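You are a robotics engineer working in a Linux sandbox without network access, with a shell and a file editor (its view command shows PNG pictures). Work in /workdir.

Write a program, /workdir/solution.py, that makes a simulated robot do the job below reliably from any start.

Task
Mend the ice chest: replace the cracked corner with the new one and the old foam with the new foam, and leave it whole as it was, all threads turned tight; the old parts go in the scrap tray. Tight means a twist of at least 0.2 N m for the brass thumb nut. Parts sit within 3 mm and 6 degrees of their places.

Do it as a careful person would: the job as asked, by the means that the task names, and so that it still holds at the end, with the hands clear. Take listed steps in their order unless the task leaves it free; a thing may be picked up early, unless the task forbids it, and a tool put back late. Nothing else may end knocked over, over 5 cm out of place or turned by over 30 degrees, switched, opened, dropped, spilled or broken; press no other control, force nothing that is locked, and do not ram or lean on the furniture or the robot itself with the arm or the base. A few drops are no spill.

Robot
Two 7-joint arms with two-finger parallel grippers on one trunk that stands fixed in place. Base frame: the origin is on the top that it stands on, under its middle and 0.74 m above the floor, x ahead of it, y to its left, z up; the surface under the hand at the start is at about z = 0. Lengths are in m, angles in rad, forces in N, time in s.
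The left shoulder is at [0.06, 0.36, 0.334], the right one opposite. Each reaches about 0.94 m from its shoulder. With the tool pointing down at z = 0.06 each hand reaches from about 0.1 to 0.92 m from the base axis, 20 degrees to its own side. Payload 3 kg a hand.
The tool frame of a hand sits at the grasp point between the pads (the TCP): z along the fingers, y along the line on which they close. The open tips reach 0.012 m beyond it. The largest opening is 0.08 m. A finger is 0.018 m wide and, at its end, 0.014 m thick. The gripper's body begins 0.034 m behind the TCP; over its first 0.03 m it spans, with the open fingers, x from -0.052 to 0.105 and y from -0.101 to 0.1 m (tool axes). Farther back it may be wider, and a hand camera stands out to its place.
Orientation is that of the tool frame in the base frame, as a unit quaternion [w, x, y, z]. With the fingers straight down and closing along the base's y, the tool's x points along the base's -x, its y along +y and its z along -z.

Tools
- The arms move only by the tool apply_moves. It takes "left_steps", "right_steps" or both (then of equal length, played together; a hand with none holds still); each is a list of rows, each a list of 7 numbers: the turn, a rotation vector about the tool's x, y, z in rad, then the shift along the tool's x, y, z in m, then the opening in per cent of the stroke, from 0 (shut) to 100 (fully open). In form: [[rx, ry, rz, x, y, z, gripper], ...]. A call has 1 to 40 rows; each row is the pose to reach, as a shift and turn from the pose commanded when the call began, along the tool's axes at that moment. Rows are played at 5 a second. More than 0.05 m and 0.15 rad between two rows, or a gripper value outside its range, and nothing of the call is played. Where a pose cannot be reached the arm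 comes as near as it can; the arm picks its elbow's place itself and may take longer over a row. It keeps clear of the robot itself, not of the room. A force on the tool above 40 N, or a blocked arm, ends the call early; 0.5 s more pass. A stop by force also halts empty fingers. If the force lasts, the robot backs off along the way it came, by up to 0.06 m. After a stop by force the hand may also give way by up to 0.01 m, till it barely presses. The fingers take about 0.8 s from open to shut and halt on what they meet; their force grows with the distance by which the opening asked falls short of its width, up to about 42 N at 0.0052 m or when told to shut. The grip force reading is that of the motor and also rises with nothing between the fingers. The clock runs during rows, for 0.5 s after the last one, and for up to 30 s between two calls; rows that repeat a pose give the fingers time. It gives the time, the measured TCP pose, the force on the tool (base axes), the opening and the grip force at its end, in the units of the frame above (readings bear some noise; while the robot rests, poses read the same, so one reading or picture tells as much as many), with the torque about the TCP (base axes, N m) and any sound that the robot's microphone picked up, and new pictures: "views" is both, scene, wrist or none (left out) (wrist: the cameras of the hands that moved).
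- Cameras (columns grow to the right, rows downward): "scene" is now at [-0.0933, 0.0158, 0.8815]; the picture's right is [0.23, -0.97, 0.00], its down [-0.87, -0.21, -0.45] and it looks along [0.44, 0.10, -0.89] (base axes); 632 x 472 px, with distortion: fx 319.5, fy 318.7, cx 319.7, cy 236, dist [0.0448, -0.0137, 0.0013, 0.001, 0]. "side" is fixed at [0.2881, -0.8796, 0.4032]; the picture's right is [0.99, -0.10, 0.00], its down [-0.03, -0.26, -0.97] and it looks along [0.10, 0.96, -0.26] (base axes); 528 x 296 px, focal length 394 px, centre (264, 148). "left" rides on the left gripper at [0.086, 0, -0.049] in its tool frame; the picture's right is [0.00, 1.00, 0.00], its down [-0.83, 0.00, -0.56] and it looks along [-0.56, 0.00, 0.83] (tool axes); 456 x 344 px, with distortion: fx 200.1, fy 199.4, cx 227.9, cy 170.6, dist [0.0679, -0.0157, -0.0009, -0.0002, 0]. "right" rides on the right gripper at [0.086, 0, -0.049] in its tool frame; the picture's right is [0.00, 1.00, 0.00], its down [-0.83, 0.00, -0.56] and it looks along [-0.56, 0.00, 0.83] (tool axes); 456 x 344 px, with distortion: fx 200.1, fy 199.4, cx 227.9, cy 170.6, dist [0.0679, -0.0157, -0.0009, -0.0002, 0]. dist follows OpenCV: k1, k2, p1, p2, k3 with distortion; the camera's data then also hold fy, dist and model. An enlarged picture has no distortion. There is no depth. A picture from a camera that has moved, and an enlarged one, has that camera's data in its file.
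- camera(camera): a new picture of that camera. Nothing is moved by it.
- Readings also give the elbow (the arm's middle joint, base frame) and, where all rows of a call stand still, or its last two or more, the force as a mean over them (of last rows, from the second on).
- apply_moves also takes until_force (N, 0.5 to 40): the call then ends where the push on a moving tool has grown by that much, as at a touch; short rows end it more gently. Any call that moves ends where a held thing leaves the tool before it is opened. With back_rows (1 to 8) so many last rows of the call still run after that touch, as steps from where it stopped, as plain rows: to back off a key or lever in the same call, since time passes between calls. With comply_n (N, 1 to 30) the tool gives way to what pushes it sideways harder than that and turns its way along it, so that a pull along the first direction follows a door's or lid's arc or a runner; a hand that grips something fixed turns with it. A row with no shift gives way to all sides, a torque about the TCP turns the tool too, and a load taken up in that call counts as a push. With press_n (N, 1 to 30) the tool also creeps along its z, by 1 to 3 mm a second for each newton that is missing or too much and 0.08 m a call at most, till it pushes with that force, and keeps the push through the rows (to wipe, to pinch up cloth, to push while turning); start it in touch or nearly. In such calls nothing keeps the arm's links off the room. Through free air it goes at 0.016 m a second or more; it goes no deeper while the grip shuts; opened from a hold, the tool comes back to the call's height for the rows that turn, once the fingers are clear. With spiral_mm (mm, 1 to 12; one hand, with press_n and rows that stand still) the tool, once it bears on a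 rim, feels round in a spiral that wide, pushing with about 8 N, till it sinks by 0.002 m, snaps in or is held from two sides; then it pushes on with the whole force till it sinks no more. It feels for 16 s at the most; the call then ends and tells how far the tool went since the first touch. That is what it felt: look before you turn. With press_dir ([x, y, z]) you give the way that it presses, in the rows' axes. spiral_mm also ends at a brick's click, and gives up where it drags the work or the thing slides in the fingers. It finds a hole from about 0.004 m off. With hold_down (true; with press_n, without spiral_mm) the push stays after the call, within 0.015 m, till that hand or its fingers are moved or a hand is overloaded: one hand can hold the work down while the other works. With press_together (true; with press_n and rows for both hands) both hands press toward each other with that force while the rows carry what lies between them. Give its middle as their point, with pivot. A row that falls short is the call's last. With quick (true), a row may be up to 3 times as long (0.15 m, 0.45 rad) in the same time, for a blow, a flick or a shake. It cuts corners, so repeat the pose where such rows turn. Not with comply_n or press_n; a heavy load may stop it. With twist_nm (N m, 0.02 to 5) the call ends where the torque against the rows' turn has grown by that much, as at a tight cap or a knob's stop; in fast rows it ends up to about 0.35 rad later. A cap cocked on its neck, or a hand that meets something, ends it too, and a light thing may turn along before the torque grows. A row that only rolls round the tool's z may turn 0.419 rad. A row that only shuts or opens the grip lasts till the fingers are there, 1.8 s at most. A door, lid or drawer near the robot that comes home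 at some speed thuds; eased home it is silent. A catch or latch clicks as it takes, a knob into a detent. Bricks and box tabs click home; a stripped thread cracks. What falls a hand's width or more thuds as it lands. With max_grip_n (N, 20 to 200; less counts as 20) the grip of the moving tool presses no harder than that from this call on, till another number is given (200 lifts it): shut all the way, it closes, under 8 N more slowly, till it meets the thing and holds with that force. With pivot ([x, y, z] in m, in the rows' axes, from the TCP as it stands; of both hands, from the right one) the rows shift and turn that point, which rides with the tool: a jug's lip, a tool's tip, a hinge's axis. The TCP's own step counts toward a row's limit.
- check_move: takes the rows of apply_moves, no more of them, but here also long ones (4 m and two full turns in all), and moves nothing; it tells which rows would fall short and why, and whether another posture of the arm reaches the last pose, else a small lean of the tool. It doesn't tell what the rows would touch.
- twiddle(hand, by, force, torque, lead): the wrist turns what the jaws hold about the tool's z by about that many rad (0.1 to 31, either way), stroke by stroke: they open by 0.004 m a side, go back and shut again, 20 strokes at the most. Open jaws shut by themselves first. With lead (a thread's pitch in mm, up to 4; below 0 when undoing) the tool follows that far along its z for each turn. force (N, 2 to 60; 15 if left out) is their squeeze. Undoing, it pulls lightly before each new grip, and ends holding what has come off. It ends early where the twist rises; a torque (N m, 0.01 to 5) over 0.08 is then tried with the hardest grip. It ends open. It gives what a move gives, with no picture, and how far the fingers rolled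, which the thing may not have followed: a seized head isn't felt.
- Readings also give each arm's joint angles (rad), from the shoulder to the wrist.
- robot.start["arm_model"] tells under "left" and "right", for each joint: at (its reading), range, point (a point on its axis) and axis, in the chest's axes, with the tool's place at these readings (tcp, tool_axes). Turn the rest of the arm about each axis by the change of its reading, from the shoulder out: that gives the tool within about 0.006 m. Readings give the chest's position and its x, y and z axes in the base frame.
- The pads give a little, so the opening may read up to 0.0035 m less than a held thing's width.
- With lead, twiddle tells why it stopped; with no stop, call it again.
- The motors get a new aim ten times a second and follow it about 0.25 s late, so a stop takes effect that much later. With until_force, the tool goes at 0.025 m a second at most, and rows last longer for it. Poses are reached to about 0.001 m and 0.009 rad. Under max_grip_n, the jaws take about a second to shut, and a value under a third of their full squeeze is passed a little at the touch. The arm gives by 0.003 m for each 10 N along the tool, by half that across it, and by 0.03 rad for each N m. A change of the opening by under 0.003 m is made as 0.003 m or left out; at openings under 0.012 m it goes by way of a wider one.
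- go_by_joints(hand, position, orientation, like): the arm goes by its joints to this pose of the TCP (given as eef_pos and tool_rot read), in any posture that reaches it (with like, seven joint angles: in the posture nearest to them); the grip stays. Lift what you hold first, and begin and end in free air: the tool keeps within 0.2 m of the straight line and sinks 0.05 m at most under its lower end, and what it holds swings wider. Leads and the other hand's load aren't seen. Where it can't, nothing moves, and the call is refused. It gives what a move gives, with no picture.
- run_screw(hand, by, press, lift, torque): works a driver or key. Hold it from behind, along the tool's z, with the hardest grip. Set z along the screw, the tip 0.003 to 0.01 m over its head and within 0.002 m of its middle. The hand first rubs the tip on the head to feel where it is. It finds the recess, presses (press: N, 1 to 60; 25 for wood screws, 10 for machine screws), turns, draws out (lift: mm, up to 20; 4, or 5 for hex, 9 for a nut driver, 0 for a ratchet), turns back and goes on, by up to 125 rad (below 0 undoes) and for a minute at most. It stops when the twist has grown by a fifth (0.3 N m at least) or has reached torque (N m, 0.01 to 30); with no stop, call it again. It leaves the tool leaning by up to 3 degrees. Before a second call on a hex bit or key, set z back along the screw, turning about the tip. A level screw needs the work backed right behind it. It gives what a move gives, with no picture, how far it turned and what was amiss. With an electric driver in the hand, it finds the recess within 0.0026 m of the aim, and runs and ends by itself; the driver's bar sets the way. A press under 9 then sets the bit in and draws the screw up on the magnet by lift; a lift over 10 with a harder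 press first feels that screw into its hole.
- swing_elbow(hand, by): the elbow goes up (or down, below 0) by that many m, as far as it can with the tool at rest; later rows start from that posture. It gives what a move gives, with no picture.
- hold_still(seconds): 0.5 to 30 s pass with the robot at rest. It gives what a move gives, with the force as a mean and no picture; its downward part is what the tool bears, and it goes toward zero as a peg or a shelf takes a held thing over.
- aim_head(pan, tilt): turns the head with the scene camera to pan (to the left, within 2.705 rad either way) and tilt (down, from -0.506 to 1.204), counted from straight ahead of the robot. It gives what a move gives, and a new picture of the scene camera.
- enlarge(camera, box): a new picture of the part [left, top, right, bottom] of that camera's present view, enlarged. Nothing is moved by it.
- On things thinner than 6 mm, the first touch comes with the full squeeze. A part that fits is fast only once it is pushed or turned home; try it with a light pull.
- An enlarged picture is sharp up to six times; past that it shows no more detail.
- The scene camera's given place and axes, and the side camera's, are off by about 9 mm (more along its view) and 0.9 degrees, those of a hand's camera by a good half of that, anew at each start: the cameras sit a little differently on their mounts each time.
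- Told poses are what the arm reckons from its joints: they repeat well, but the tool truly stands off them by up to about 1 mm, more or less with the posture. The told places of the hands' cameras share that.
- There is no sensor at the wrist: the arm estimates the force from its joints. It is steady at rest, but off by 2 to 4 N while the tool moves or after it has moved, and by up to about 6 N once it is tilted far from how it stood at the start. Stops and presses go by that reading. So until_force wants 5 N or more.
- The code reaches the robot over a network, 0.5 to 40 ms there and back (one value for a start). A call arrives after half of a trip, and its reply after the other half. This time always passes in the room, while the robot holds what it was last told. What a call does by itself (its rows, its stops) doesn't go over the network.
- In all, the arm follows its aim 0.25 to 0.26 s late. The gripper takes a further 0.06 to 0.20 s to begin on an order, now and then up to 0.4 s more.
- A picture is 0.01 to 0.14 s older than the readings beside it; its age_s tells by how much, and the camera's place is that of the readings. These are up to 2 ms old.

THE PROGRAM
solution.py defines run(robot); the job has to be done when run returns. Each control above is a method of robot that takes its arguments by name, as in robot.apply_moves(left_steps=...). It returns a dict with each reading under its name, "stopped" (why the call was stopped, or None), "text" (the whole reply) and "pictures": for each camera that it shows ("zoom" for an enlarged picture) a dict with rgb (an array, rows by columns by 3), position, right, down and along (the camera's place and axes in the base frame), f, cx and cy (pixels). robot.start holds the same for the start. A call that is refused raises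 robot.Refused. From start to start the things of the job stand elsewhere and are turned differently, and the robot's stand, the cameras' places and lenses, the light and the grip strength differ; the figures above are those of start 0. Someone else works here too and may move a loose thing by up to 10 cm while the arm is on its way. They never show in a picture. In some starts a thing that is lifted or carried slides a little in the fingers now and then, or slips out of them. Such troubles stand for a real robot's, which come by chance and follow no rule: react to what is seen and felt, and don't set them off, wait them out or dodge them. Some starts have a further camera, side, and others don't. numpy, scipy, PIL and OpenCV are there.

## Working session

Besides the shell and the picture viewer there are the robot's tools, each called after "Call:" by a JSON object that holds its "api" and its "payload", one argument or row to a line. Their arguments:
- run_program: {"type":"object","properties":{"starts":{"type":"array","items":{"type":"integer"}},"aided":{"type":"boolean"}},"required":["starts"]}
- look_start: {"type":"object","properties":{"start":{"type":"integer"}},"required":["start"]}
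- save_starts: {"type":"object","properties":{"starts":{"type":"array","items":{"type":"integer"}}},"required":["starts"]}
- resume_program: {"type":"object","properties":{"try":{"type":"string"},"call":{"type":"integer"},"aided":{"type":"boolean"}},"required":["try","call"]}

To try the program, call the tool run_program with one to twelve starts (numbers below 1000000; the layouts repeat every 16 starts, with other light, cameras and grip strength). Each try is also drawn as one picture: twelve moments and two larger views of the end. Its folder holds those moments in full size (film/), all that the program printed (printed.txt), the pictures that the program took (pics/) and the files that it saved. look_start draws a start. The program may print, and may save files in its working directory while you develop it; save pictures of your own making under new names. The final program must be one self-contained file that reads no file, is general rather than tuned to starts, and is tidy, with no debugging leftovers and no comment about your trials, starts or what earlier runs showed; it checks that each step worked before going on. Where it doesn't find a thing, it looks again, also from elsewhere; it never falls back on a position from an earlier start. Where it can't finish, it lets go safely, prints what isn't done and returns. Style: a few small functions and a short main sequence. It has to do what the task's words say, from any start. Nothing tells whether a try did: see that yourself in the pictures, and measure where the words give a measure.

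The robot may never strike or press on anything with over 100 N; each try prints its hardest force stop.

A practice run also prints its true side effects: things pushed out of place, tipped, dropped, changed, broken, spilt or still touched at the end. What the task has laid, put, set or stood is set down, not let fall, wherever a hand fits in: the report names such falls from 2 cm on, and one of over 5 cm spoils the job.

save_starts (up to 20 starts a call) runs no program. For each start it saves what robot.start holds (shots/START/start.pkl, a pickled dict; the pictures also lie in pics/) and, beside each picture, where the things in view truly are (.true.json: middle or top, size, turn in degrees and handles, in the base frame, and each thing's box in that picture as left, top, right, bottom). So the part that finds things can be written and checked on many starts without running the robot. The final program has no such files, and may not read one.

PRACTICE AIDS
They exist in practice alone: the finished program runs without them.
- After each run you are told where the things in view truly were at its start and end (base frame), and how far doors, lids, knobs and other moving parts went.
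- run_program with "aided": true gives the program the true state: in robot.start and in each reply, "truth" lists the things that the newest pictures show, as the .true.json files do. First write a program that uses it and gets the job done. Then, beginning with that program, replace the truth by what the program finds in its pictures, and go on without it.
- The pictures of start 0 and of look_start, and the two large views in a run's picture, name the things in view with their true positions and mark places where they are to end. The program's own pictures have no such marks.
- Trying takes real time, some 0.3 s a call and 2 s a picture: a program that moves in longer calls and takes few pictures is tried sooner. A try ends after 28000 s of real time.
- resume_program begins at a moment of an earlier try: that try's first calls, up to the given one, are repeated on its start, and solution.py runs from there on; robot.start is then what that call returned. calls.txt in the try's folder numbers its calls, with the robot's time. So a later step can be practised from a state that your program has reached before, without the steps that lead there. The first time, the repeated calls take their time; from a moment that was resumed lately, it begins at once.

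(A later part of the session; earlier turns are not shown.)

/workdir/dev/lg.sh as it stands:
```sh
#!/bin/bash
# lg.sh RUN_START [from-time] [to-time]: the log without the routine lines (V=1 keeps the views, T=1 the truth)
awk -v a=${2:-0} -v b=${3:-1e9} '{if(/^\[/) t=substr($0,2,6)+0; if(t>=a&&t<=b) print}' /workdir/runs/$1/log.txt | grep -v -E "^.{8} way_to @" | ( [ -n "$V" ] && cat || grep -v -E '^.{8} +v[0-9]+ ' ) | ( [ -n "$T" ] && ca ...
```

View /workdir/runs/020_start1007/film.png

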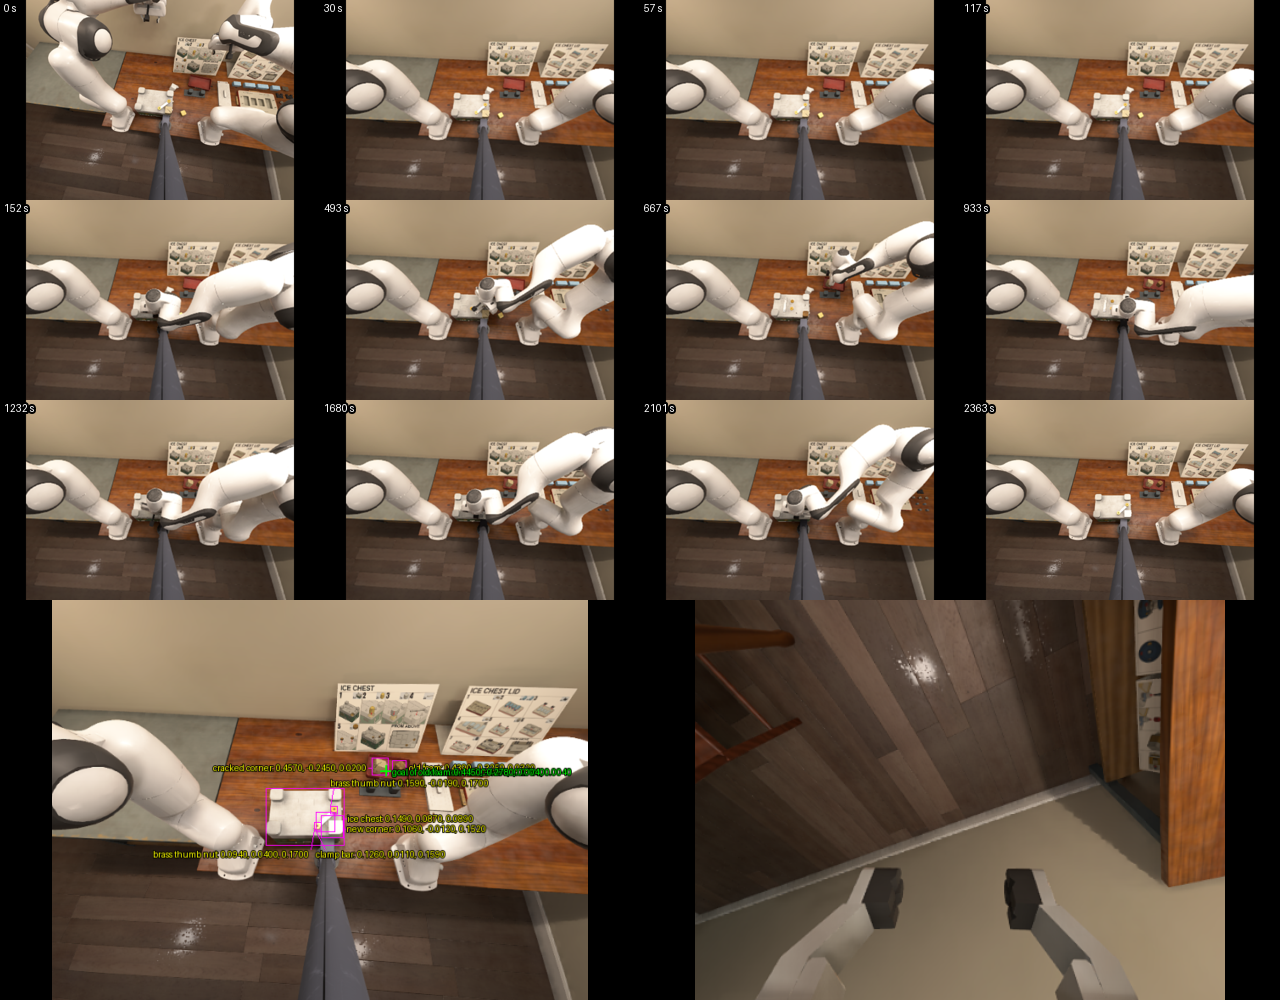

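```bash
cd /workdir; dev/lg.sh 020_start1007 1000 2200 | grep -v "check " | cut -c1-220 | head -150
```

```text
[1021.1] plan -> right src (355.7,-39.1,50.2) y75.7 l22.3 roll -0.3 dst (92.7,-11.7,171.0) y-179.3 l0.0 seat (110.5,-65.5,152.0) y0.0 l0.0 
[1029.3] take -> True width 0.0489 at (359.5,-40.0,42.6) y75.7 l23.3 
[1029.3] low_way -> 23 poses, top 0.243 
[1036.0] grip_seen -> width 0.0489 slid [-0.3 -0.4 0.3] turn [0. 1.8 0.3] 
[1043.6] lower -> True off [-0.6262 0.3508 1.0012] 
[1046.4] put -> None (94.6,-11.9,153.0) y-90.3 l0.1 | chest: (111.3,-64.9,153.0) y-0.5 l0.1 
[1046.4] slide_chest -> asked [-0. -0. -0.] went [0. 0. 0.] 
[1046.4] move ==== clamp bar from (159.7,144.8,153.9) y-0.3 l0.3 | chest: (-45.2,0.9,153.9) y89.5 l0.3
[1046.4] plan -> right src (187.7,144.7,167.5) y179.7 l0.3 roll 1.0 dst (149.2,4.8,168.5) y135.2 l0.0 seat (75.0,-30.0,155.0) y45.0 l0.0 
[1054.1] take -> True width 0.0147 at (187.0,145.2,167.2) y180.0 l0.5 
[1054.1] low_way -> 10 poses, top 0.209 
[1056.8] grip_seen -> width 0.0147 slid [-1.6 -0.4 0.9] turn [-0.1 0.2 0. ] 
[1064.2] lower -> True off [ 0.1466 -0.1214 0.8986] 
[1066.8] put -> None (129.1,22.9,155.9) y-44.0 l0.4 | chest: (76.4,-29.9,155.9) y45.5 l0.4 
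[1066.8] slide_chest -> asked [-0. -0. -0.] went [0. 0. 0.] 
[1066.8] move ==== thumb nut from (128.8,92.2,152.1) y-146.6 l0.2 | chest: (7.2,-29.6,152.1) y-57.1 l0.2
[1066.8] plan -> right src (128.8,92.2,166.6) y153.4 l0.2 roll 0.5 dst (97.6,55.2,184.5) y-179.5 l0.0 seat (43.9,-61.1,170.0) y-30.0 l0.0 
[1074.7] take -> True width 0.0239 at (129.2,92.2,166.2) y151.2 l0.1 
[1074.7] low_way -> 7 poses, top 0.209 
[1076.8] grip_seen -> width 0.0239 slid [-0.7 -0.2 -1.1] turn [0.1 0.6 0. ] 
[1081.5] lower -> True off [ 0.36 -0.3798 0.5893] 
[1085.0] put -> None (98.3,54.5,170.6) y-120.6 l0.2 | chest: (45.1,-60.6,170.6) y-31.0 l0.2 
[1085.0] slide_chest -> asked [-0. -0. -0.] went [0. 0. 0.] 
[1085.0] plan -> right src (98.3,54.6,185.1) y179.4 l0.2 roll 0.9 dst (97.8,55.8,184.5) y-179.7 l0.0 seat (43.9,-61.1,170.0) y-30.0 l0.0 
[1153.4] #377 twiddle 31 None 15.184 6 [0.0952, 0.0544, 0.1845] [-0.15, 0.01, -0.04] 0.038
[1161.9] plan -> right src (98.3,54.2,185.0) y178.8 l0.2 roll 0.9 dst (96.4,54.9,184.5) y-179.8 l0.0 seat (43.9,-61.1,170.0) y-30.0 l0.0 
[1232.3] #390 twiddle 31 None 15.9 6 [0.0939, 0.0528, 0.1865] [-0.11, -0.25, -0.06] 0.0376
[1242.4] plan -> right src (96.7,51.5,181.6) y-178.4 l1.3 roll 0.9 dst (96.0,52.0,184.5) y-179.2 l0.0 seat (43.9,-61.1,170.0) y-30.0 l0.0 
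[1287.9] #403 twiddle 31 the twist at the wrist rose to the torque asked for 6.72 5 [0.0948, 0.0524, 0.1824] [-0.1, -0.11, -0.08] 0.0372
[1292.1] move ==== thumb nut from (97.2,51.5,167.8) y-118.5 l1.3 | chest: (44.3,-59.0,167.8) y-29.2 l1.3
[1292.1] plan -> right src (96.9,51.4,182.3) y-178.5 l1.3 roll 0.9 dst (95.1,52.0,184.5) y-179.3 l0.0 seat (43.9,-61.1,170.0) y-30.0 l0.0 
[1361.5] #416 twiddle -31 None -11.711 6 [0.0947, 0.0511, 0.184] [-0.13, -0.1, -0.11] 0.0372
[1435.2] #419 twiddle -31 None -14.835 6 [0.0946, 0.0517, 0.1862] [-0.2, 0.0, 0.02] 0.0372
[1506.7] #422 twiddle -31 it has come off its thread and is still held -14.835 6 [0.0943, 0.0509, 0.194] [-0.03, -0.23, -0.24] 0.0233
[1506.7] take -> True width 0.0233 at (94.3,50.9,194.0) y-49.0 l1.0 
[1506.7] low_way -> 23 poses, top 0.210 
[1512.6] grip_seen -> width 0.0233 slid [-0.2 -0.2 3.7] turn [-0. -1.3 0. ] 
[1517.3] #429 apply_moves STOP row 4: FORCE [0.0946, 0.0507, 0.1886] [1.2, -0.6, 0.7] elbow [0.096, -0.3312, 0.657] [2.058, -0.187, -0.59, 2.672, -0.216, 0.63, -1.504]
[1517.3] lower -> True off [ 0.5275 -0.7501 0.3744] 
[1520.0] put -> None (95.6,50.5,170.4) y-119.7 l0.2 | chest: (44.9,-61.0,170.4) y-30.4 l0.2 
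[1520.0] slide_chest -> asked [-0. -0. -0.] went [0. 0. 0.] 
[1520.0] plan -> right src (95.6,50.4,184.9) y-179.7 l0.2 roll 0.9 dst (95.5,51.5,184.5) y-179.2 l0.0 seat (43.9,-61.1,170.0) y-30.0 l0.0 
[1584.6] #439 twiddle 31 None 15.9 6 [0.0939, 0.0492, 0.1864] [-0.08, -0.13, 0.01] 0.0372
[1594.7] plan -> right src (97.2,47.9,186.2) y176.2 l0.2 roll 0.8 dst (94.9,48.9,184.5) y-178.6 l0.0 seat (43.9,-61.1,170.0) y-30.0 l0.0 
[1668.0] #452 twiddle 31 None 14.329 6 [0.0944, 0.0473, 0.1872] [-0.14, -0.07, -0.13] 0.0374
[1674.0] plan -> right src (95.5,47.1,181.2) y177.9 l1.2 roll 0.8 dst (94.9,47.9,184.5) y-178.3 l0.0 seat (43.9,-61.1,170.0) y-30.0 l0.0 
[1721.6] #464 twiddle 31 the twist at the wrist rose to the torque asked for 7.679 5 [0.0941, 0.0467, 0.1822] [-0.17, 0.04, -0.11] 0.0382
[1726.4] move ==== thumb nut from (96.6,45.6,167.4) y-119.8 l1.2 | chest: (45.1,-59.3,167.4) y-31.7 l1.2
[1726.4] plan -> right src (96.4,45.8,181.9) y-179.8 l1.2 roll 0.9 dst (94.7,46.7,184.5) y-178.1 l0.0 seat (43.9,-61.1,170.0) y-30.0 l0.0 
[1809.3] #477 twiddle -31 None -14.853 7 [0.096, 0.0425, 0.1849] [-0.2, -0.09, -0.04] 0.0372
[1883.2] #480 twiddle -31 None -14.835 6 [0.0955, 0.0423, 0.1871] [-0.17, -0.02, -0.06] 0.0376
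[1940.5] #483 twiddle -31 it has come off its thread and is still held -11.694 5 [0.0951, 0.0419, 0.1933] [-0.19, 0.02, -0.17] 0.0237
[1940.5] take -> True width 0.0237 at (95.1,41.9,193.3) y-45.9 l1.5 
[1940.5] low_way -> 24 poses, top 0.209 
[1946.6] grip_seen -> width 0.0237 slid [ 0.3 -0.2 3.1] turn [ 0. -0.3 0. ] 
[1951.4] lower -> True off [0.5522 0.1363 0.7649] 
[1954.5] put -> None (97.0,41.6,170.8) y-117.3 l0.0 | chest: (45.3,-60.4,170.8) y-30.0 l0.0 
[1954.5] slide_chest -> asked [-0. -0. -0.] went [0. 0. 0.] 
[1954.5] plan -> right src (97.0,41.6,185.3) y-177.3 l0.0 roll 0.9 dst (96.3,43.0,184.5) y-177.3 l0.0 seat (43.9,-61.1,170.0) y-30.0 l0.0 
[2019.9] #500 twiddle 31 None 16.057 6 [0.0976, 0.0413, 0.1883] [-0.22, 0.02, -0.03] 0.0376
[2030.0] plan -> right src (95.3,41.0,183.3) y-175.2 l1.0 roll 1.0 dst (94.6,41.8,184.5) y-177.2 l0.0 seat (43.9,-61.1,170.0) y-30.0 l0.0 
[2100.9] #513 twiddle 31 the force on the tool passed its limit at 40 N (the readings are from after the stop) [0.0882, 0.0434, 0.1894] [-0.22, 0.07, 0.0] 0.0193 {stops s
[2104.4] find !!!! thumb nut [0.0941 0.0415 0.1804]
[2104.4] plan -> right src (94.8,42.1,181.1) y-178.0 l1.8 roll 0.9 dst (94.2,42.9,184.5) y-177.3 l0.0 seat (43.9,-61.1,170.0) y0.0 l0.0 
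[2139.6] #527 twiddle 31 the twist at the wrist rose to the torque asked for 5.62 4 [0.0942, 0.0418, 0.18] [-0.2, -0.13, 0.05] 0.0376 {stops so far: 1, the hardest at 40 
[2146.0] fasten -> ==== (95.2,41.1,165.5) y-85.0 l1.8 | chest: (45.2,-60.4,165.5) y2.2 l1.8 cpu29
[2146.0] move ==== thumb nut from (183.9,83.6,152.0) y-85.6 l0.1 | chest: (7.1,30.2,152.0) y1.7 l0.1
[2146.0] plan -> right src (183.8,83.5,166.5) y124.4 l0.1 roll 0.1 dst (159.6,-16.7,184.5) y122.8 l0.0 seat (106.1,1.1,170.0) y0.0 l0.0 
[2156.1] take -> True width 0.0235 at (182.1,82.5,166.8) y126.9 l0.5 
[2156.1] low_way -> 8 poses, top 0.208 
[2158.5] grip_seen -> width 0.0235 slid [-2.3 -0.4 0.3] turn [-0.1 0. 0. ] 
[2163.5] #545 apply_moves STOP row 5: FORCE [0.1608, -0.02, 0.1844] [0.3, 0.1, 1.4] elbow [0.09, -0.39, 0.6581] [1.602, -0.335, -0.36, 2.848, -0.208, 0.616, -0.712]
[2163.5] lower -> True off [ 0.0248 0.0804 -0.3809] 
[2166.0] put -> None (159.7,-18.5,169.6) y-87.4 l0.1 | chest: (106.8,0.9,169.6) y-0.2 l0.1 
[2166.0] slide_chest -> asked [-0. -0. -0.] went [0. 0. 0.] 
[2166.0] plan -> right src (159.7,-18.5,184.1) y122.6 l0.1 roll 0.1 dst (159.9,-17.8,184.5) y122.9 l0.0 seat (106.1,1.1,170.0) y0.0 l0.0 
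```

```bash
cd /workdir; cat src/e_job.py
```

```text
# ---------------------------------------------------------------- things

class Thing:
    """Something on the bench: how it looks, the credit from which a match counts, its grips (tool poses in its
    frame) and its pose as last seen."""

    slacks = [FLAT, SEEMING]

    def __init__(self, name, shape, colour, sure, grips=()):
        self.name, self.shape, self.colour, self.sure, self.grips = name, shape, colour, sure, np.array(grips)
        self.rests, self.perches, self.pose = [np.eye(4)], [], None

    @property
    def middle(self):
        return carry(self.pose, self.shape.middle)

    def opening(self, grip):
        """How far the jaws open to go round the thing at a grip."""
        x, y, z = carry(inv(grip), self.shape.edges[:, :3]).T
        return min(2 * abs(y[(abs(x) < 0.014) & (z < 0.014)]).max(initial=0) + 0.013, 0.08)

    def tidied(self, pose):
        return pose


class Part(Thing):
    """A thing that is carried. Its perches are the poses in the chest's frame at which the chest catches it, its
    downs the directions on which it may lie, and its slabs the (frame, thickness, x values, z values) of pairs of
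    opposite faces that lie square to the frame's y. Set down leaning by no more than rights, it ends upright."""

    slacks = [FLAT, ASKEW]

    def __init__(self, name, shape, colour, grips, perches, downs, slabs, rights):
        super().__init__(name, shape, colour, 0.78 if shape is FOAM else 0.66, grips)  # its empty pocket looks alike
        self.perches, self.slabs, self.rights = perches, slabs, rights
        self.rests = [shape.resting(lying(*down)) for down in [(0, 0, -1)] + downs]
        self.tumbles = [shape.resting(lying(*down)) for down in directions(80)]
        self.soft, self.reversible = shape is FOAM, shape in (BAR, FOAM)
        self.amiss = False  # it fell to where it lies or sits crooked on its thread, and is to be set down anew
        self.top = UP  # where its top is thought to point

    def tilt(self, pose):
        """How far the part is from upright at that pose."""
        return np.minimum(lean(pose), np.pi - lean(pose)) if self.reversible else lean(pose)

    def tidied(self, pose):
        """The pose, turned over if the part looks the same both ways up and its top would point the wrong way."""
        upended = self.shape is not CORNER and pose[:3, 2] @ self.top < -0.2
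        return pose @ shift(z=self.shape.size[2]) @ turn(x=np.pi) if upended else pose

    def square_grips(self):
        """Grips with the pads flat on any two opposite faces."""
        grips = [(frame @ shift(x, 0, z) @ half @ turn(y=angle) @ shift(z=-0.008), thickness)
                 for frame, thickness, xs, zs in self.slabs for x, z in itertools.product(xs, zs)
                 for half in turns(2) for angle in np.arange(24) * np.pi / 12]
        return [grip for grip, thickness in grips
                if lean(self.pose @ grip @ DOWN) < 1.1 and self.opening(grip) < thickness + 0.016]

    def loose_grips(self, depths):
        """Grips from any side, so far below the part's top, that do not sit square on it."""
        top, (x, y, _) = carry(self.pose, self.shape.pieces[0])[:, 2].max(), carry(self.pose, self.shape.heart)
        bites = [inv(self.pose) @ shift(x, y, top - depth) @ yaw @ shift(x=aside) @ turn(y=tilt) @ DOWN
                 for yaw in turns(24) for depth in depths for tilt in (-0.6, -0.3, 0, 0.4, 0.8)
                 for aside in (0, np.sign(tilt or -1) * np.median(self.shape.size) / 3)]
        return [bite @ shift(z=-0.006) for bite in bites if self.shape.gap(bite[None, :3, 3]) < 0]


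def all_round(height, radii):
    """Grips on both pairs of a part's sides, from every direction round the line on which the pads close."""
    return [quarter @ shift(radii[0] * np.sin(a), 0, height + (radii[1] + 0.012 * abs(np.sin(a))) * np.cos(a))
            @ turn(y=a) @ DOWN for quarter in turns(4) for a in np.arange(24) * np.pi / 12]


def level_slab(height):
    """The frame of a slab whose faces look up and down."""
    return shift(z=height) @ turn(x=np.pi / 2)


def make_chest():
    grips = [shift(0.1095 * x, 0.064 * y, 0.173) @ quarter @ DOWN
             for x, y in ((1, 1), (-1, 1), (-1, -1)) for quarter in turns(4)]
    return Thing('ice chest', CHEST, (190, 180, 165), 0.6, grips)


def make_nut():
    grips = [twelfth @ shift(z=0.0145) @ DOWN for twelfth in turns(12)]
    perches = [seat @ shift(z=z) for seat in NUT_SEATS for z in (THREAD, 0)]
    slabs = [(yaw, 0.024, [0], (0.004, 0.008)) for yaw in turns(24)[:12]] + [(level_slab(0.006), 0.012, [0], [0])]
    return Part('thumb nut', NUT, [(150, 110, 40), (225, 205, 110)], grips, perches, [(1, 0, 0)], slabs, 0.8)


def make_bar():
    grips = [half @ shift(x, 0, 0.0135) @ DOWN for half in turns(2) for x in (-0.028, 0.028)]
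    along = np.linspace(-0.048, 0.048, 7)
    slabs = [(np.eye(4), 0.0156, along, (0.003, 0.006)), (level_slab(0.0045), 0.009, along, (-0.004, 0.004))]
    return Part('clamp bar', BAR, (170, 160, 150), grips, [BAR_SEAT], [(0, 1, 0)], slabs, 0.97)


def make_foam(name, colour):
    slabs = [(quarter, 0.04, (-0.007, 0.007), (0.01, 0.028, 0.046)) for quarter in turns(4)[:2]]
    slabs.append((level_slab(0.028), 0.056, (-0.01, 0.01), (-0.01, 0.01)))
    return Part(name, FOAM, colour, all_round(0.028, (0.013, 0.0235)), [FOAM_SEAT], [(1, 0, 0)], slabs, 0.4)


def make_corner(name, colour):
    downs = [(-0.27, 0.27, -0.92), (0, -1, 0), (1, 0, 0), (-0.9, -0.43, 0), (0.43, 0.9, 0), (0, 0, 1)]
    slabs = [(quarter, 0.049, (-0.017, -0.006, 0.005), (0.007, 0.018)) for quarter in turns(4)[:2]]
    slabs += [(quarter @ shift(y=-0.0225), 0.004, (-0.012, 0, 0.012), [-0.018]) for quarter in turns(4)[:2]]
    slabs.append((turn(z=0.75 * np.pi) @ level_slab(0.0015), 0.003, [0.051], (-0.004, 0.004)))
    part = Part(name, CORNER, colour, all_round(0.0125, (0.017, 0.0065)), [CORNER_SEAT], downs, slabs, 0.4)
    part.rests.append(shift(z=0.013) @ part.rests[0])  # on a post of the stand
    return part


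class Place:
    """Where a part is to go: its seats in the frame of a base, the offsets by which it gets to one of them,
    how near it has to end, along the base's axes and in angle, and what speaks against each seat."""

    def __init__(self, base, seats, entry=((0, 0, 0.025),), slop=0.0025, angle=0.07, drawbacks=0):
        self.base, self.seats, self.entry = base, np.array(seats), entry
        self.slop, self.angle, self.drawbacks = np.array(slop), angle, drawbacks

    @property
    def frame(self):
        return np.eye(4) if self.base is None else self.base.pose

    def holds(self, part):
        pose = inv(self.frame) @ part.pose
        return any((abs(carry(pose, part.shape.middle) - carry(seat, part.shape.middle)) < self.slop).all()
                   and near(pose, seat, 1, self.angle) for seat in self.seats)


# ---------------------------------------------------------------- finding

BENCH_TOP = np.array([(x, y, 0) for x in (0.0, 0.7) for y in (-0.5, 0.55)])


def spun(rests, count, level):
    """The rests at that level, each in so many headings."""
    return [shift(z=level) @ yaw @ rest for rest in rests for yaw in turns(count)]


def chest_seen(shape, rough, view, radius):
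    """The pose, near the rough one, that the chest seems to have in a view whose camera may be off; or None."""
    rests = [turn(z=heading(rough) + yaw) for yaw in (-0.06, 0, 0.06)]
    poses = [fit(shape, pose, [view], SEEMING, 0.01) for pose in search(shape, rests, view, rough[:3, 3], radius)[:2]]
    return likeliest(((support(shape, pose, view)[0], pose) for pose in poses), 0.62)[1]


def hand_eye(shape, rough, views, seen):
    """Corrects the camera in views that each show the chest at a pose of their own, till they agree. Gives the
    pose on which they agree, or None."""
    misses = np.concatenate([((rough - pose) @ BAR_SEAT)[:3, 3] for pose in seen])
    levers = np.vstack([np.hstack([view.pose[:3, :3], -np.eye(3)[:, :2]]) for view in views])
    offsets = np.linalg.lstsq(levers, misses, rcond=0.05)[0]
    pose = shift(*offsets[3:]) @ rough
    for view in views:
        view.pose = view.pose @ shift(*offsets[:3])
    for reach in (0.008, 0.003):
        pose = fit(shape, pose, views, FLAT, reach, mount=[0.005] * 3 + [0.01] * 3)
    return pose if min(support(shape, pose, view)[0] for view in views) > 0.6 else None


class Scene:
    """The robot's hands and head, and what it knows of the bench."""

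    def __init__(self, robot):
        self.left, self.right, self.head = Hand(robot, 'left'), Hand(robot, 'right'), Head(robot)
        self.hand = self.right  # the one at work
        self.chest = make_chest()
        self.tray, self.stand = Thing('scrap tray', TRAY, (122, 52, 43), 0.5), Thing('stand', STAND, (52, 52, 48), 0.5)
        self.nuts, self.bar = [make_nut(), make_nut()], make_bar()
        self.old_corner = make_corner('cracked corner', (165, 145, 100))
        self.new_corner = make_corner('new corner', (205, 195, 180))
        self.old_foam, self.new_foam = make_foam('old foam', (110, 80, 45)), make_foam('new foam', (220, 190, 105))
        self.parts = [*self.nuts, self.bar, self.old_corner, self.old_foam, self.new_foam, self.new_corner]
        self.chest.pose = np.eye(4)
        for part, seat in zip(self.parts, [*NUT_SEATS, BAR_SEAT, CORNER_SEAT, FOAM_SEAT]):
            part.pose = seat
        self.body = [(TRUNK, np.eye(4))] + [(ARM_FOOT, shift(*hand.shoulder)) for hand in (self.left, self.right)]
        self.backdrop = []

    def riders(self):
        """The parts that lie on the chest or sit in it."""
        return [part for part in self.parts if part.pose is not None and part.pose[2, 3] > 0.1]

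    def threaded(self, part):
        """Whether the part is a nut that sits upright on a stud."""
        return (part in self.nuts and lean(part.pose) < 1
                and any(near(part.pose, self.chest.pose @ perch, 0.006) for perch in part.perches))

    def others(self, thing):
        """The (shape, pose) pairs of all things whose place is known, but for this one."""
        own = [thing] + self.riders() * (thing is self.chest)
        return [(other.shape, other.pose) for other in [self.chest, self.tray, self.stand, *self.parts]
                if other not in own and other.pose is not None] + [(BODY, self.chest.pose)] * (thing is not self.chest)

    def solids(self, thing):
        """The same, and all else that stands on the bench."""
        return self.others(thing) + self.body + self.backdrop

    def level(self, point, margin=0.0):
        """The height of the surface on which a part would lie under that point."""
        for shape, pose, height in ((BODY, self.chest.pose, DECK), (TRAY, self.tray.pose, 0.004)):
            if pose is not None and shape.gap(carry(inv(pose), [[point[0], point[1], 0.002]]))[0] < margin:
                return height
        return 0.0

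    def model(self, thing):
        """The shape to look for; that of the chest includes its riders."""
        if thing is not self.chest:
            return thing.shape
        return joined([(CHEST, np.eye(4))] + [(part.shape, inv(thing.pose) @ part.pose) for part in self.riders()])

    def note(self, thing, pose):
        """Takes down the thing's pose, if there is one, and tells whether there is."""
        if pose is not None:
            for part in self.riders() * (thing is self.chest):
                part.pose = pose @ inv(thing.pose) @ part.pose
            thing.pose = pose
        return pose is not None

    def vacant(self, thing, pose, view):
        """Whether the thing can be at that pose: neither in another solid, nor where the view shows its twin."""
        heart, solids = carry(pose, thing.shape.heart), self.solids(thing) + [(BENCH, np.eye(4))]
        twins = [view.flatten(carry(where, shape.heart), heart[2]) for shape, where in solids if shape is thing.shape]
        limits = {thing.shape: 0.009, **dict.fromkeys((CHEST, BODY, BENCH, ARM_FOOT, LEAFLET), -0.004)}
        return (all(shape.gap(carry(inv(where), [heart])) > limits[shape] for shape, where in solids if shape in limits)
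                and all(np.linalg.norm(twin - heart) > thing.shape.size.min() / 3 for twin in twins))

    def grounded(self, thing, pose, view):
        """The pose of a match, made to agree with the surface on which the thing lies."""
        if not isinstance(thing, Part):
            return view.levelled(pose, self.model(thing).middle)
        lowest = thing.shape.corners[carry(pose, thing.shape.corners)[:, 2].argmin()]
        level = self.level(carry(pose, lowest))
        return thing.tidied(view.raised(pose, lowest, level) if level - carry(pose, lowest)[2] < 0.012 else pose)

    def match(self, thing, guesses, views):
        """The credit and the pose of the best match near one of the guesses. One that had to leave the guess's
        level or lean counts only if more of its outline is borne out."""
        shape, best = self.model(thing), (0.0, None)
        for guess in guesses:
            poses = [fit(shape, guess, views, slack, max(0.006, shape.size.max() / 25)) for slack in thing.slacks]
            lengths = [sum(support(shape, pose, view)[1] for view in views) for pose in poses]
            for rank, pose in enumerate(poses[:1 + np.argmax(lengths)]):
                merit = np.mean([credit(shape, pose, view, thing.colour) for view in views]) - 0.07 * rank
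                if merit > best[0] and self.vacant(thing, pose, views[0]):
                    best = merit, self.grounded(thing, pose, views[0])
        return best

    def view_of(self, thing, camera, middle, margin):
        return camera.look(around(middle, thing.shape.size.max() / 2 + margin), self.others(thing))

    def confirm(self, thing, camera, pose):
        """Looks whether the thing is at about that pose."""
        merit, pose = self.match(thing, [pose], [self.view_of(thing, camera, carry(pose, thing.shape.middle), 0.012)])
        return merit > thing.sure and self.note(thing, pose)

    def colour_leads(self, thing, camera, hint):
        """Places where the thing's colour shows and nothing else is known to be, each on its surface."""
        region, top = BENCH_TOP if hint is None else around(hint, 0.25), 0.8 * thing.shape.corners[:, 2].max()
        wide = camera.look(region, [(shape, pose) for shape, pose in self.solids(thing) if shape is not STAND])
        rays = blobs(wide, thing.colour, np.median(thing.shape.size) / wide.grain(region.mean(0)))
        for ray, level in itertools.product(rays, (DECK, 0) if isinstance(thing, Part) else [0]):
            x, y, z = wide.flatten(ray, level + top)
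            on_bench = (abs((x, y) - BENCH_TOP.mean(0)[:2]) < np.ptp(BENCH_TOP, axis=0)[:2] / 2 + 0.05).all()
            if on_bench and self.level((x, y), 0.015) >= level and wide.shows(np.array([[x, y, z]]))[0]:
                yield np.array([x, y, level])

    def edge_leads(self, thing, camera, hint):
        """Places round the hint, on the same surface, where edges like the thing's show."""
< truncated lines 273-512 >
...r shape, pose in solids]
    return np.min(gaps, axis=0).clip(None, 0.1)


def open_spots(scene, part):
    """Some spots on the bench, picked by chance so that a second go differs, and what speaks for each: room round it,
    and that both hands reach it."""
    spots = np.column_stack([CHANCE.uniform((0.13, -0.28), (0.54, 0.45), (600, 2)), np.zeros(600)])
    room = room_at(spots, scene.solids(part))
    shared = np.all([np.hypot(*(spots[:, :2] - hand.shoulder).T) < 0.76 for hand in (scene.left, scene.right)], axis=0)
    roomy = room > min(0.055, room.max() - 0.01)
    return [(spots[k], 25 * room[k] + 3 * shared[k]) for kind in (shared, ~shared)
            for k in np.flatnonzero(roomy & kind)[:7]]


def relays(scene, part):
    """Places on the bench at which to grip a part anew: where it ends upright, else on its side, else at least no
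    further from upright than it is. It is set down leaning if need be, and settles by itself."""
    angles = np.radians([*range(-165, 181, 15), -22, 22, -55, 55])
    tips = [turn(*axis * angle) for axis in np.eye(3)[:2] for angle in angles] + [lying(*-part.pose[2, :3])]
    tips = [tip for tip in tips if part.tilt(tip) < part.tilt(part.pose) + 0.1]
    for least, most in ((-1, part.rights), (part.rights, 1.9), (1.9, 4)):
        rests = [part.shape.resting(tip) for tip in tips if least < part.tilt(tip) <= most]
        seats, drawbacks = [], []
        for spot, merit in open_spots(scene, part):
            for yaw, rest in itertools.product(turn(z=CHANCE.uniform(0, 1)) @ turns(6), rests):
                seat, tilt = shift(*spot) @ yaw @ rest, part.tilt(rest)
                promise = abs(tilt - np.pi / 2) < 0.1 and can_right(scene, part, seat)
                for height in (0, 0.017) if part.shape in (BAR, NUT) else [0]:
                    seats.append(shift(z=height) @ seat)
                    drawbacks.append(3 * tilt - 4 * promise - merit + 200 * height)
        if seats:
            yield Place(None, seats, slop=0.02, drawbacks=np.array(drawbacks))


def way_to(scene, part, places):
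    """The first of the places that the part can get to, with the hand, grip and seat for it; or None. Any grip will
    do for a part that lies loose and a place that is roomy."""
    for place in places:
        choices = [lambda: part.grips]
        if place.slop.min() >= 0.01 and not scene.threaded(part):
            choices += [part.square_grips, lambda: part.loose_grips((0.011, 0.02)), lambda: part.loose_grips([0.003])]
        for grips in choices:
            way = plan(scene, (scene.right, scene.left), part, grips(), place)
            if way:
                return place, *way
    return None


def way_aside(scene, part):
    """The shift of the chest that leaves the most room round a part on the bench and round the chest's broken
    corner; none if it is not in the way."""
    solids = scene.solids(scene.chest)

    def room(offset):
        pose = shift(*offset) @ scene.chest.pose
        gap = BODY.gap(carry(inv(pose), [part.middle * (1, 1, 0) + (0, 0, 0.07)]))[0]
        return min(gap, 0.15) + room_at([(pose @ CORNER_SEAT)[:3, 3]], scene.body)[0] / 2 - 0.3 * np.linalg.norm(offset)

    def free(offset):
        poses = [shift(*offset * share) @ scene.chest.pose for share in (0.33, 0.67, 1)]
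        return (0.1 < poses[-1][0, 3] < 0.55 and abs(poses[-1][1, 3]) < 0.42
                and not any(BODY.meets(shape, inv(pose) @ where, 0.001) for pose in poses for shape, where in solids))

    offsets = [carry(yaw, (length, 0, 0)) for length in (0.03, 0.06, 0.09, 0.12) for yaw in turns(16)]
    return max([np.zeros(3), *filter(free, offsets)], key=room) * (part not in scene.riders())


def low_way(scene, hand, part, goal):
    """Tool poses that take the held part to the goal, each no higher than it has to be."""
    solids = [(BENCH, shift(z=0.045))] + scene.backdrop + scene.others(part)
    poses, heights = [hand.pose] + hand.path([goal], 0.02, 0.11), []
    for pose in poses:
        lifts = (shift(z=lift) @ pose for lift in np.arange(0, 0.3, 0.01))
        heights.append(next((up for up in lifts if hand.clears(up, hand.width, solids, 0.012)), high(pose))[2, 3])
    return [shift(z=max(heights[max(k - 1, 0):k + 2]) - pose[2, 3]) @ pose for k, pose in enumerate(poses)] + [goal]


# ---------------------------------------------------------------- handling

def reach_round(scene, hand, part, grip):
    """Brings the open fingers round the part. Fails, with the part's pose up to date, if it lies otherwise."""
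    planned, hand.opening = part.pose, part.opening(grip)
    hand.travel(standoff(planned @ grip))
    if part in scene.riders():
        scene.sight(scene.chest)
    scene.sight(part)
    if not near(part.pose, planned, 0.015, 0.3) or not hand_fits(scene, hand, part, part.pose, grip):
        return False
    target = part.pose @ grip
    if hand.travel(target @ shift(z=-0.03)) and hand.go(target, step=0.005, until_force=TOUCH):
        return True
    hand.spurned.append(target)
    hand.go(hand.pose @ shift(z=-0.03))
    return False


def take(scene, hand, part, grip):
    """Grips the part, unscrews it if it is a nut on a stud, and tells whether it is held."""
    if not reach_round(scene, hand, part, grip):
        return False
    hand.jaws(0, 20 if part.soft else 200)
    if hand.holding and scene.threaded(part):
        any(hand.twiddle(by=-31, lead=-1) for _ in range(6))
    if hand.holding:
        part.pose, hand.load = None, [(part.shape, inv(grip))]
    else:
        hand.spurned.append(hand.pose)
        hand.let_go(part.opening(grip))
        scene.sight(part)
    return hand.holding


def grip_seen(hand, part, grip):
    """The grip as the hand's camera shows it, or the given one if the picture does not tell."""
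    hand.load, size = [], part.shape.size
    view = hand.look(around(carry(hand.pose @ inv(grip), part.shape.middle), size.max() / 2 + 0.015), [])
    squash = np.diag([1, hand.width / size[1] if part.soft else 1, 1, 1])
    guesses = (hand.pose @ shift(z=slide) @ turn(y=swing) @ squash @ inv(grip)
               for swing in (0, -0.25, 0.25) for slide in (0, 0.007, 0.014, 0.021))
    poses = (fit(part.shape, guess, [view], IN_HAND, 0.006, hand.pose[:3, :3]) for guess in guesses)
    pose = likeliest(((credit(part.shape, pose, view, part.colour), pose) for pose in poses), part.sure)[1]
    if pose is not None:
        grip = grip @ squash @ inv(grip) @ inv(pose) @ hand.pose
    hand.load = [(part.shape, inv(grip))]
    return grip


def lower(hand, place, seat, grip):
    """Takes the held part in to its seat, and tells whether it got there before it met anything."""
    for offset in (*place.entry, (0, 0, 0.005), (0, 0, -0.0005)):
        step = 0.005 if offset[2] > 0 else 0.0015
        if not hand.go(place.frame @ shift(*offset) @ seat @ grip, step=step, until_force=TOUCH):
            break
    return near(hand.pose, place.frame @ seat @ grip, place.slop.min())


def put(scene, hand, part, grip, place, seat):
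    """Carries the held part to a seat of the place, or back if it does not go in, and lets go there.
    Notes where the part then lies, wherever that is."""
    source, opening = hand.pose, part.opening(grip)
    for _ in range(4):
        goal = place.frame @ shift(*place.entry[0]) @ seat @ grip
        arrived = hand.go(*low_way(scene, hand, part, goal)) or hand.holding and hand.travel(goal)
        if not hand.holding:
            break
        grip = grip_seen(hand, part, grip)
        if arrived and (place.base is None or scene.sight(place.base)) and lower(hand, place, seat, grip):
            break
    else:
        hand.spurned.append(place.frame @ seat @ grip)
        hand.travel(shift(z=0.03) @ source)
        hand.go(source, step=0.005, until_force=TOUCH)
    part.amiss = not hand.holding
    part.top = UP if part.amiss or part.reversible else (hand.pose @ inv(grip))[:3, 2]
    if part.amiss:
        hand.load = []
        scene.find(part, hand.pose[:3, 3])
        if part not in scene.riders():
            scene.take_stock(part)
    else:
        part.pose = hand.pose @ inv(grip)
        hand.let_go(opening)
        scene.sight(part)


def slide_chest(scene, offset):
    """Drags the chest over the bench by one of its feet, and gives the shift by which it went."""
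    chest, hand, start = scene.chest, scene.right, scene.chest.pose
    place = Place(None, [shift(*offset) @ start])
    for _ in range(3 * (np.linalg.norm(offset) > 0.01)):
        way = plan(scene, [hand], chest, chest.grips, place)
        if way and reach_round(scene, hand, chest, grip := way[1]):
            hand.jaws(0)
            held = hand.pose
            any(hand.go(shift(*offset) @ held, step=0.005, until_force=30) for _ in range(2))
            scene.note(chest, shift(*(hand.pose - held)[:2, 3]) @ chest.pose)
            hand.let_go(chest.opening(grip))
            scene.sight(chest)
            break
    return (chest.pose - start)[:3, 3]


def move(scene, part, place):
    """Brings the part to the place, by way of the open bench if need be. If the chest keeps the hands from
    the part or the place, it is slid aside and afterwards back."""
    scene.left.spurned, scene.right.spurned, aside, balked, idle = [], [], np.zeros(3), 0, 0
    for _ in range(30):
        if part.pose is None:
            scene.find(part)
        there = place.holds(part)
        way = None if there and not part.amiss else way_to(scene, part, [place])
        if there and not way:
            slide_chest(scene, -aside)
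            return
        if not way and (idle := idle + (part.tilt(part.pose) < 0.6)) < 3:
            way = way_to(scene, part, relays(scene, part))
        if way:
            stop, hand, grip, seat = way
            if not hand.calibrated:
                scene.calibrate(hand)
            if take(scene, hand, part, grip):
                put(scene, hand, part, grip, stop, seat)
        elif (balked := balked + 1) > 5:
            break
        else:
            scene.left.spurned, scene.right.spurned, idle = [], [], 0
            aside += slide_chest(scene, way_aside(scene, part))
            scene.find(part, part.middle)
    raise Trouble(f'the {part.name} does not get to its place')


def on_stud(scene, seat):
    """The place of a nut that rests on a stud's tip or is screwed on to it."""
    seats = [seat @ shift(z=THREAD) @ yaw for yaw in turns(12)]
    return Place(scene.chest, seats, [(0, 0, 0.02)], (0.004, 0.004, 0.009), 0.4)


def is_down(nut, seat):
    """Whether a nut on a stud is nearer to its seat than to the stud's tip."""
    return nut.pose[2, 3] < seat[2, 3] + THREAD / 2


def start_nut(scene, nut, seat):
    """Sets the nut on its stud, unless it is there. It takes the thread only one way up: if it slides down the stud,
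    it is turned over."""
    place = on_stud(scene, seat)
    for _ in range(6):
        if place.holds(nut) and not nut.amiss:
            return
        move(scene, nut, place)
        if is_down(nut, seat):
            nut.top = -UP
            nut.pose = nut.tidied(nut.pose)
    raise Trouble(f'a {nut.name} does not take the thread')


def fasten(scene, nut, seat):
    """Sets the nut on its stud and turns it till it is tight on the bar; where the fingers slip first, a little
    less twist is asked for."""
    hand, place = scene.right, on_stud(scene, seat)
    for torque in (0.35, 0.35, 0.35, 0.33, 0.31, 0.29, 0.27, 0.25, 0.25, 0.25):
        start_nut(scene, nut, seat)
        way = plan(scene, [hand], nut, nut.grips, place)
        if way and reach_round(scene, hand, nut, grip := way[1]):
            stop = hand.twiddle(by=31, lead=1, torque=torque)
            nut.pose = shift(z=(hand.pose @ inv(grip) - nut.pose)[2, 3]) @ nut.pose
            hand.let_go(nut.opening(grip))
            scene.sight(scene.chest)
            scene.sight(nut)
            if 'torque asked' in stop and is_down(nut, seat):
                return
            nut.amiss = 'torque asked' in stop
    raise Trouble(f'a {nut.name} does not get tight')


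# ---------------------------------------------------------------- the job

def on_deck(scene, part, spots):
    """A place on the chest's upturned bottom where a part waits."""
    seats = [shift(x, y, DECK) @ yaw for x, y in spots
             for yaw in (turns(12) if part in scene.nuts else turns(4)[1::2])]
    return Place(scene.chest, seats, slop=0.01, angle=0.4)


def in_tray(scene, part):
    """A place in either half of the scrap tray, where a part may lie anyhow."""
    seats = [shift(x, 0, 0.004) @ yaw @ rest for x in (-0.045, 0.045) for yaw in turns(8) for rest in part.rests[:7]]
    return Place(scene.tray, seats, [(0, 0, 0.12)], (0.051, 0.05, 0.02), np.pi, lean(np.array(seats)) / 2)


def in_chest(scene, seats, drop, offset):
    """A place that a part enters from above, and for the first of the way (drop) outside the chest's corner."""
    entry = [(offset, -offset, drop[0]), (offset, -offset, drop[1]), (0, 0, drop[1])]
    return Place(scene.chest, seats, entry)


def steps(scene):
    """The job: for each step its words, and the function and the arguments that do it."""
    nuts, bar = scene.nuts, scene.bar
    nut_spots = [(0.005, -0.03), (0.005, 0.03)]
    return [('take the first nut off', move, nuts[0], on_deck(scene, nuts[0], nut_spots)),
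            ('take the second nut off', move, nuts[1], on_deck(scene, nuts[1], nut_spots)),
            ('take the bar off', move, bar, on_deck(scene, bar, [(-0.045, 0)])),
            ('scrap the cracked corner', move, scene.old_corner, in_tray(scene, scene.old_corner)),
            ('scrap the old foam', move, scene.old_foam, in_tray(scene, scene.old_foam)),
            ('fit the new foam', move, scene.new_foam,
             in_chest(scene, [FOAM_SEAT @ quarter for quarter in turns(4)], (0.045, 0.013), 0.002)),
            ('fit the new corner', move, scene.new_corner, in_chest(scene, [CORNER_SEAT], (0.052, 0.023), 0.003)),
            ('put the bar back', move, bar, in_chest(scene, [BAR_SEAT @ half for half in turns(2)], (0.03, 0.02), 0)),
            ('tighten the first nut', fasten, nuts[0], NUT_SEATS[0]),
            ('tighten the second nut', fasten, nuts[1], NUT_SEATS[1])]


def withdraw(scene):
    """Sets down what the working hand may still hold, and takes it clear of the bench."""
    hand = scene.hand
    if hand.holding:
        hand.go(shift(z=0.013 - hand.pose[2, 3]) @ hand.pose, step=0.005, until_force=TOUCH)
        hand.let_go(hand.width + 0.025)
    scene.stow(hand)


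def run(robot):
    scene = Scene(robot)
    todo = steps(scene)
    try:
        scene.survey()
        while todo:
            _, action, part, where = todo[0]
            action(scene, part, where)
            todo.pop(0)
    except (Trouble, robot.Refused) as trouble:
        print(f'Stopped: {trouble}. Not done:', '; '.join(step[0] for step in todo))
    withdraw(scene)
```

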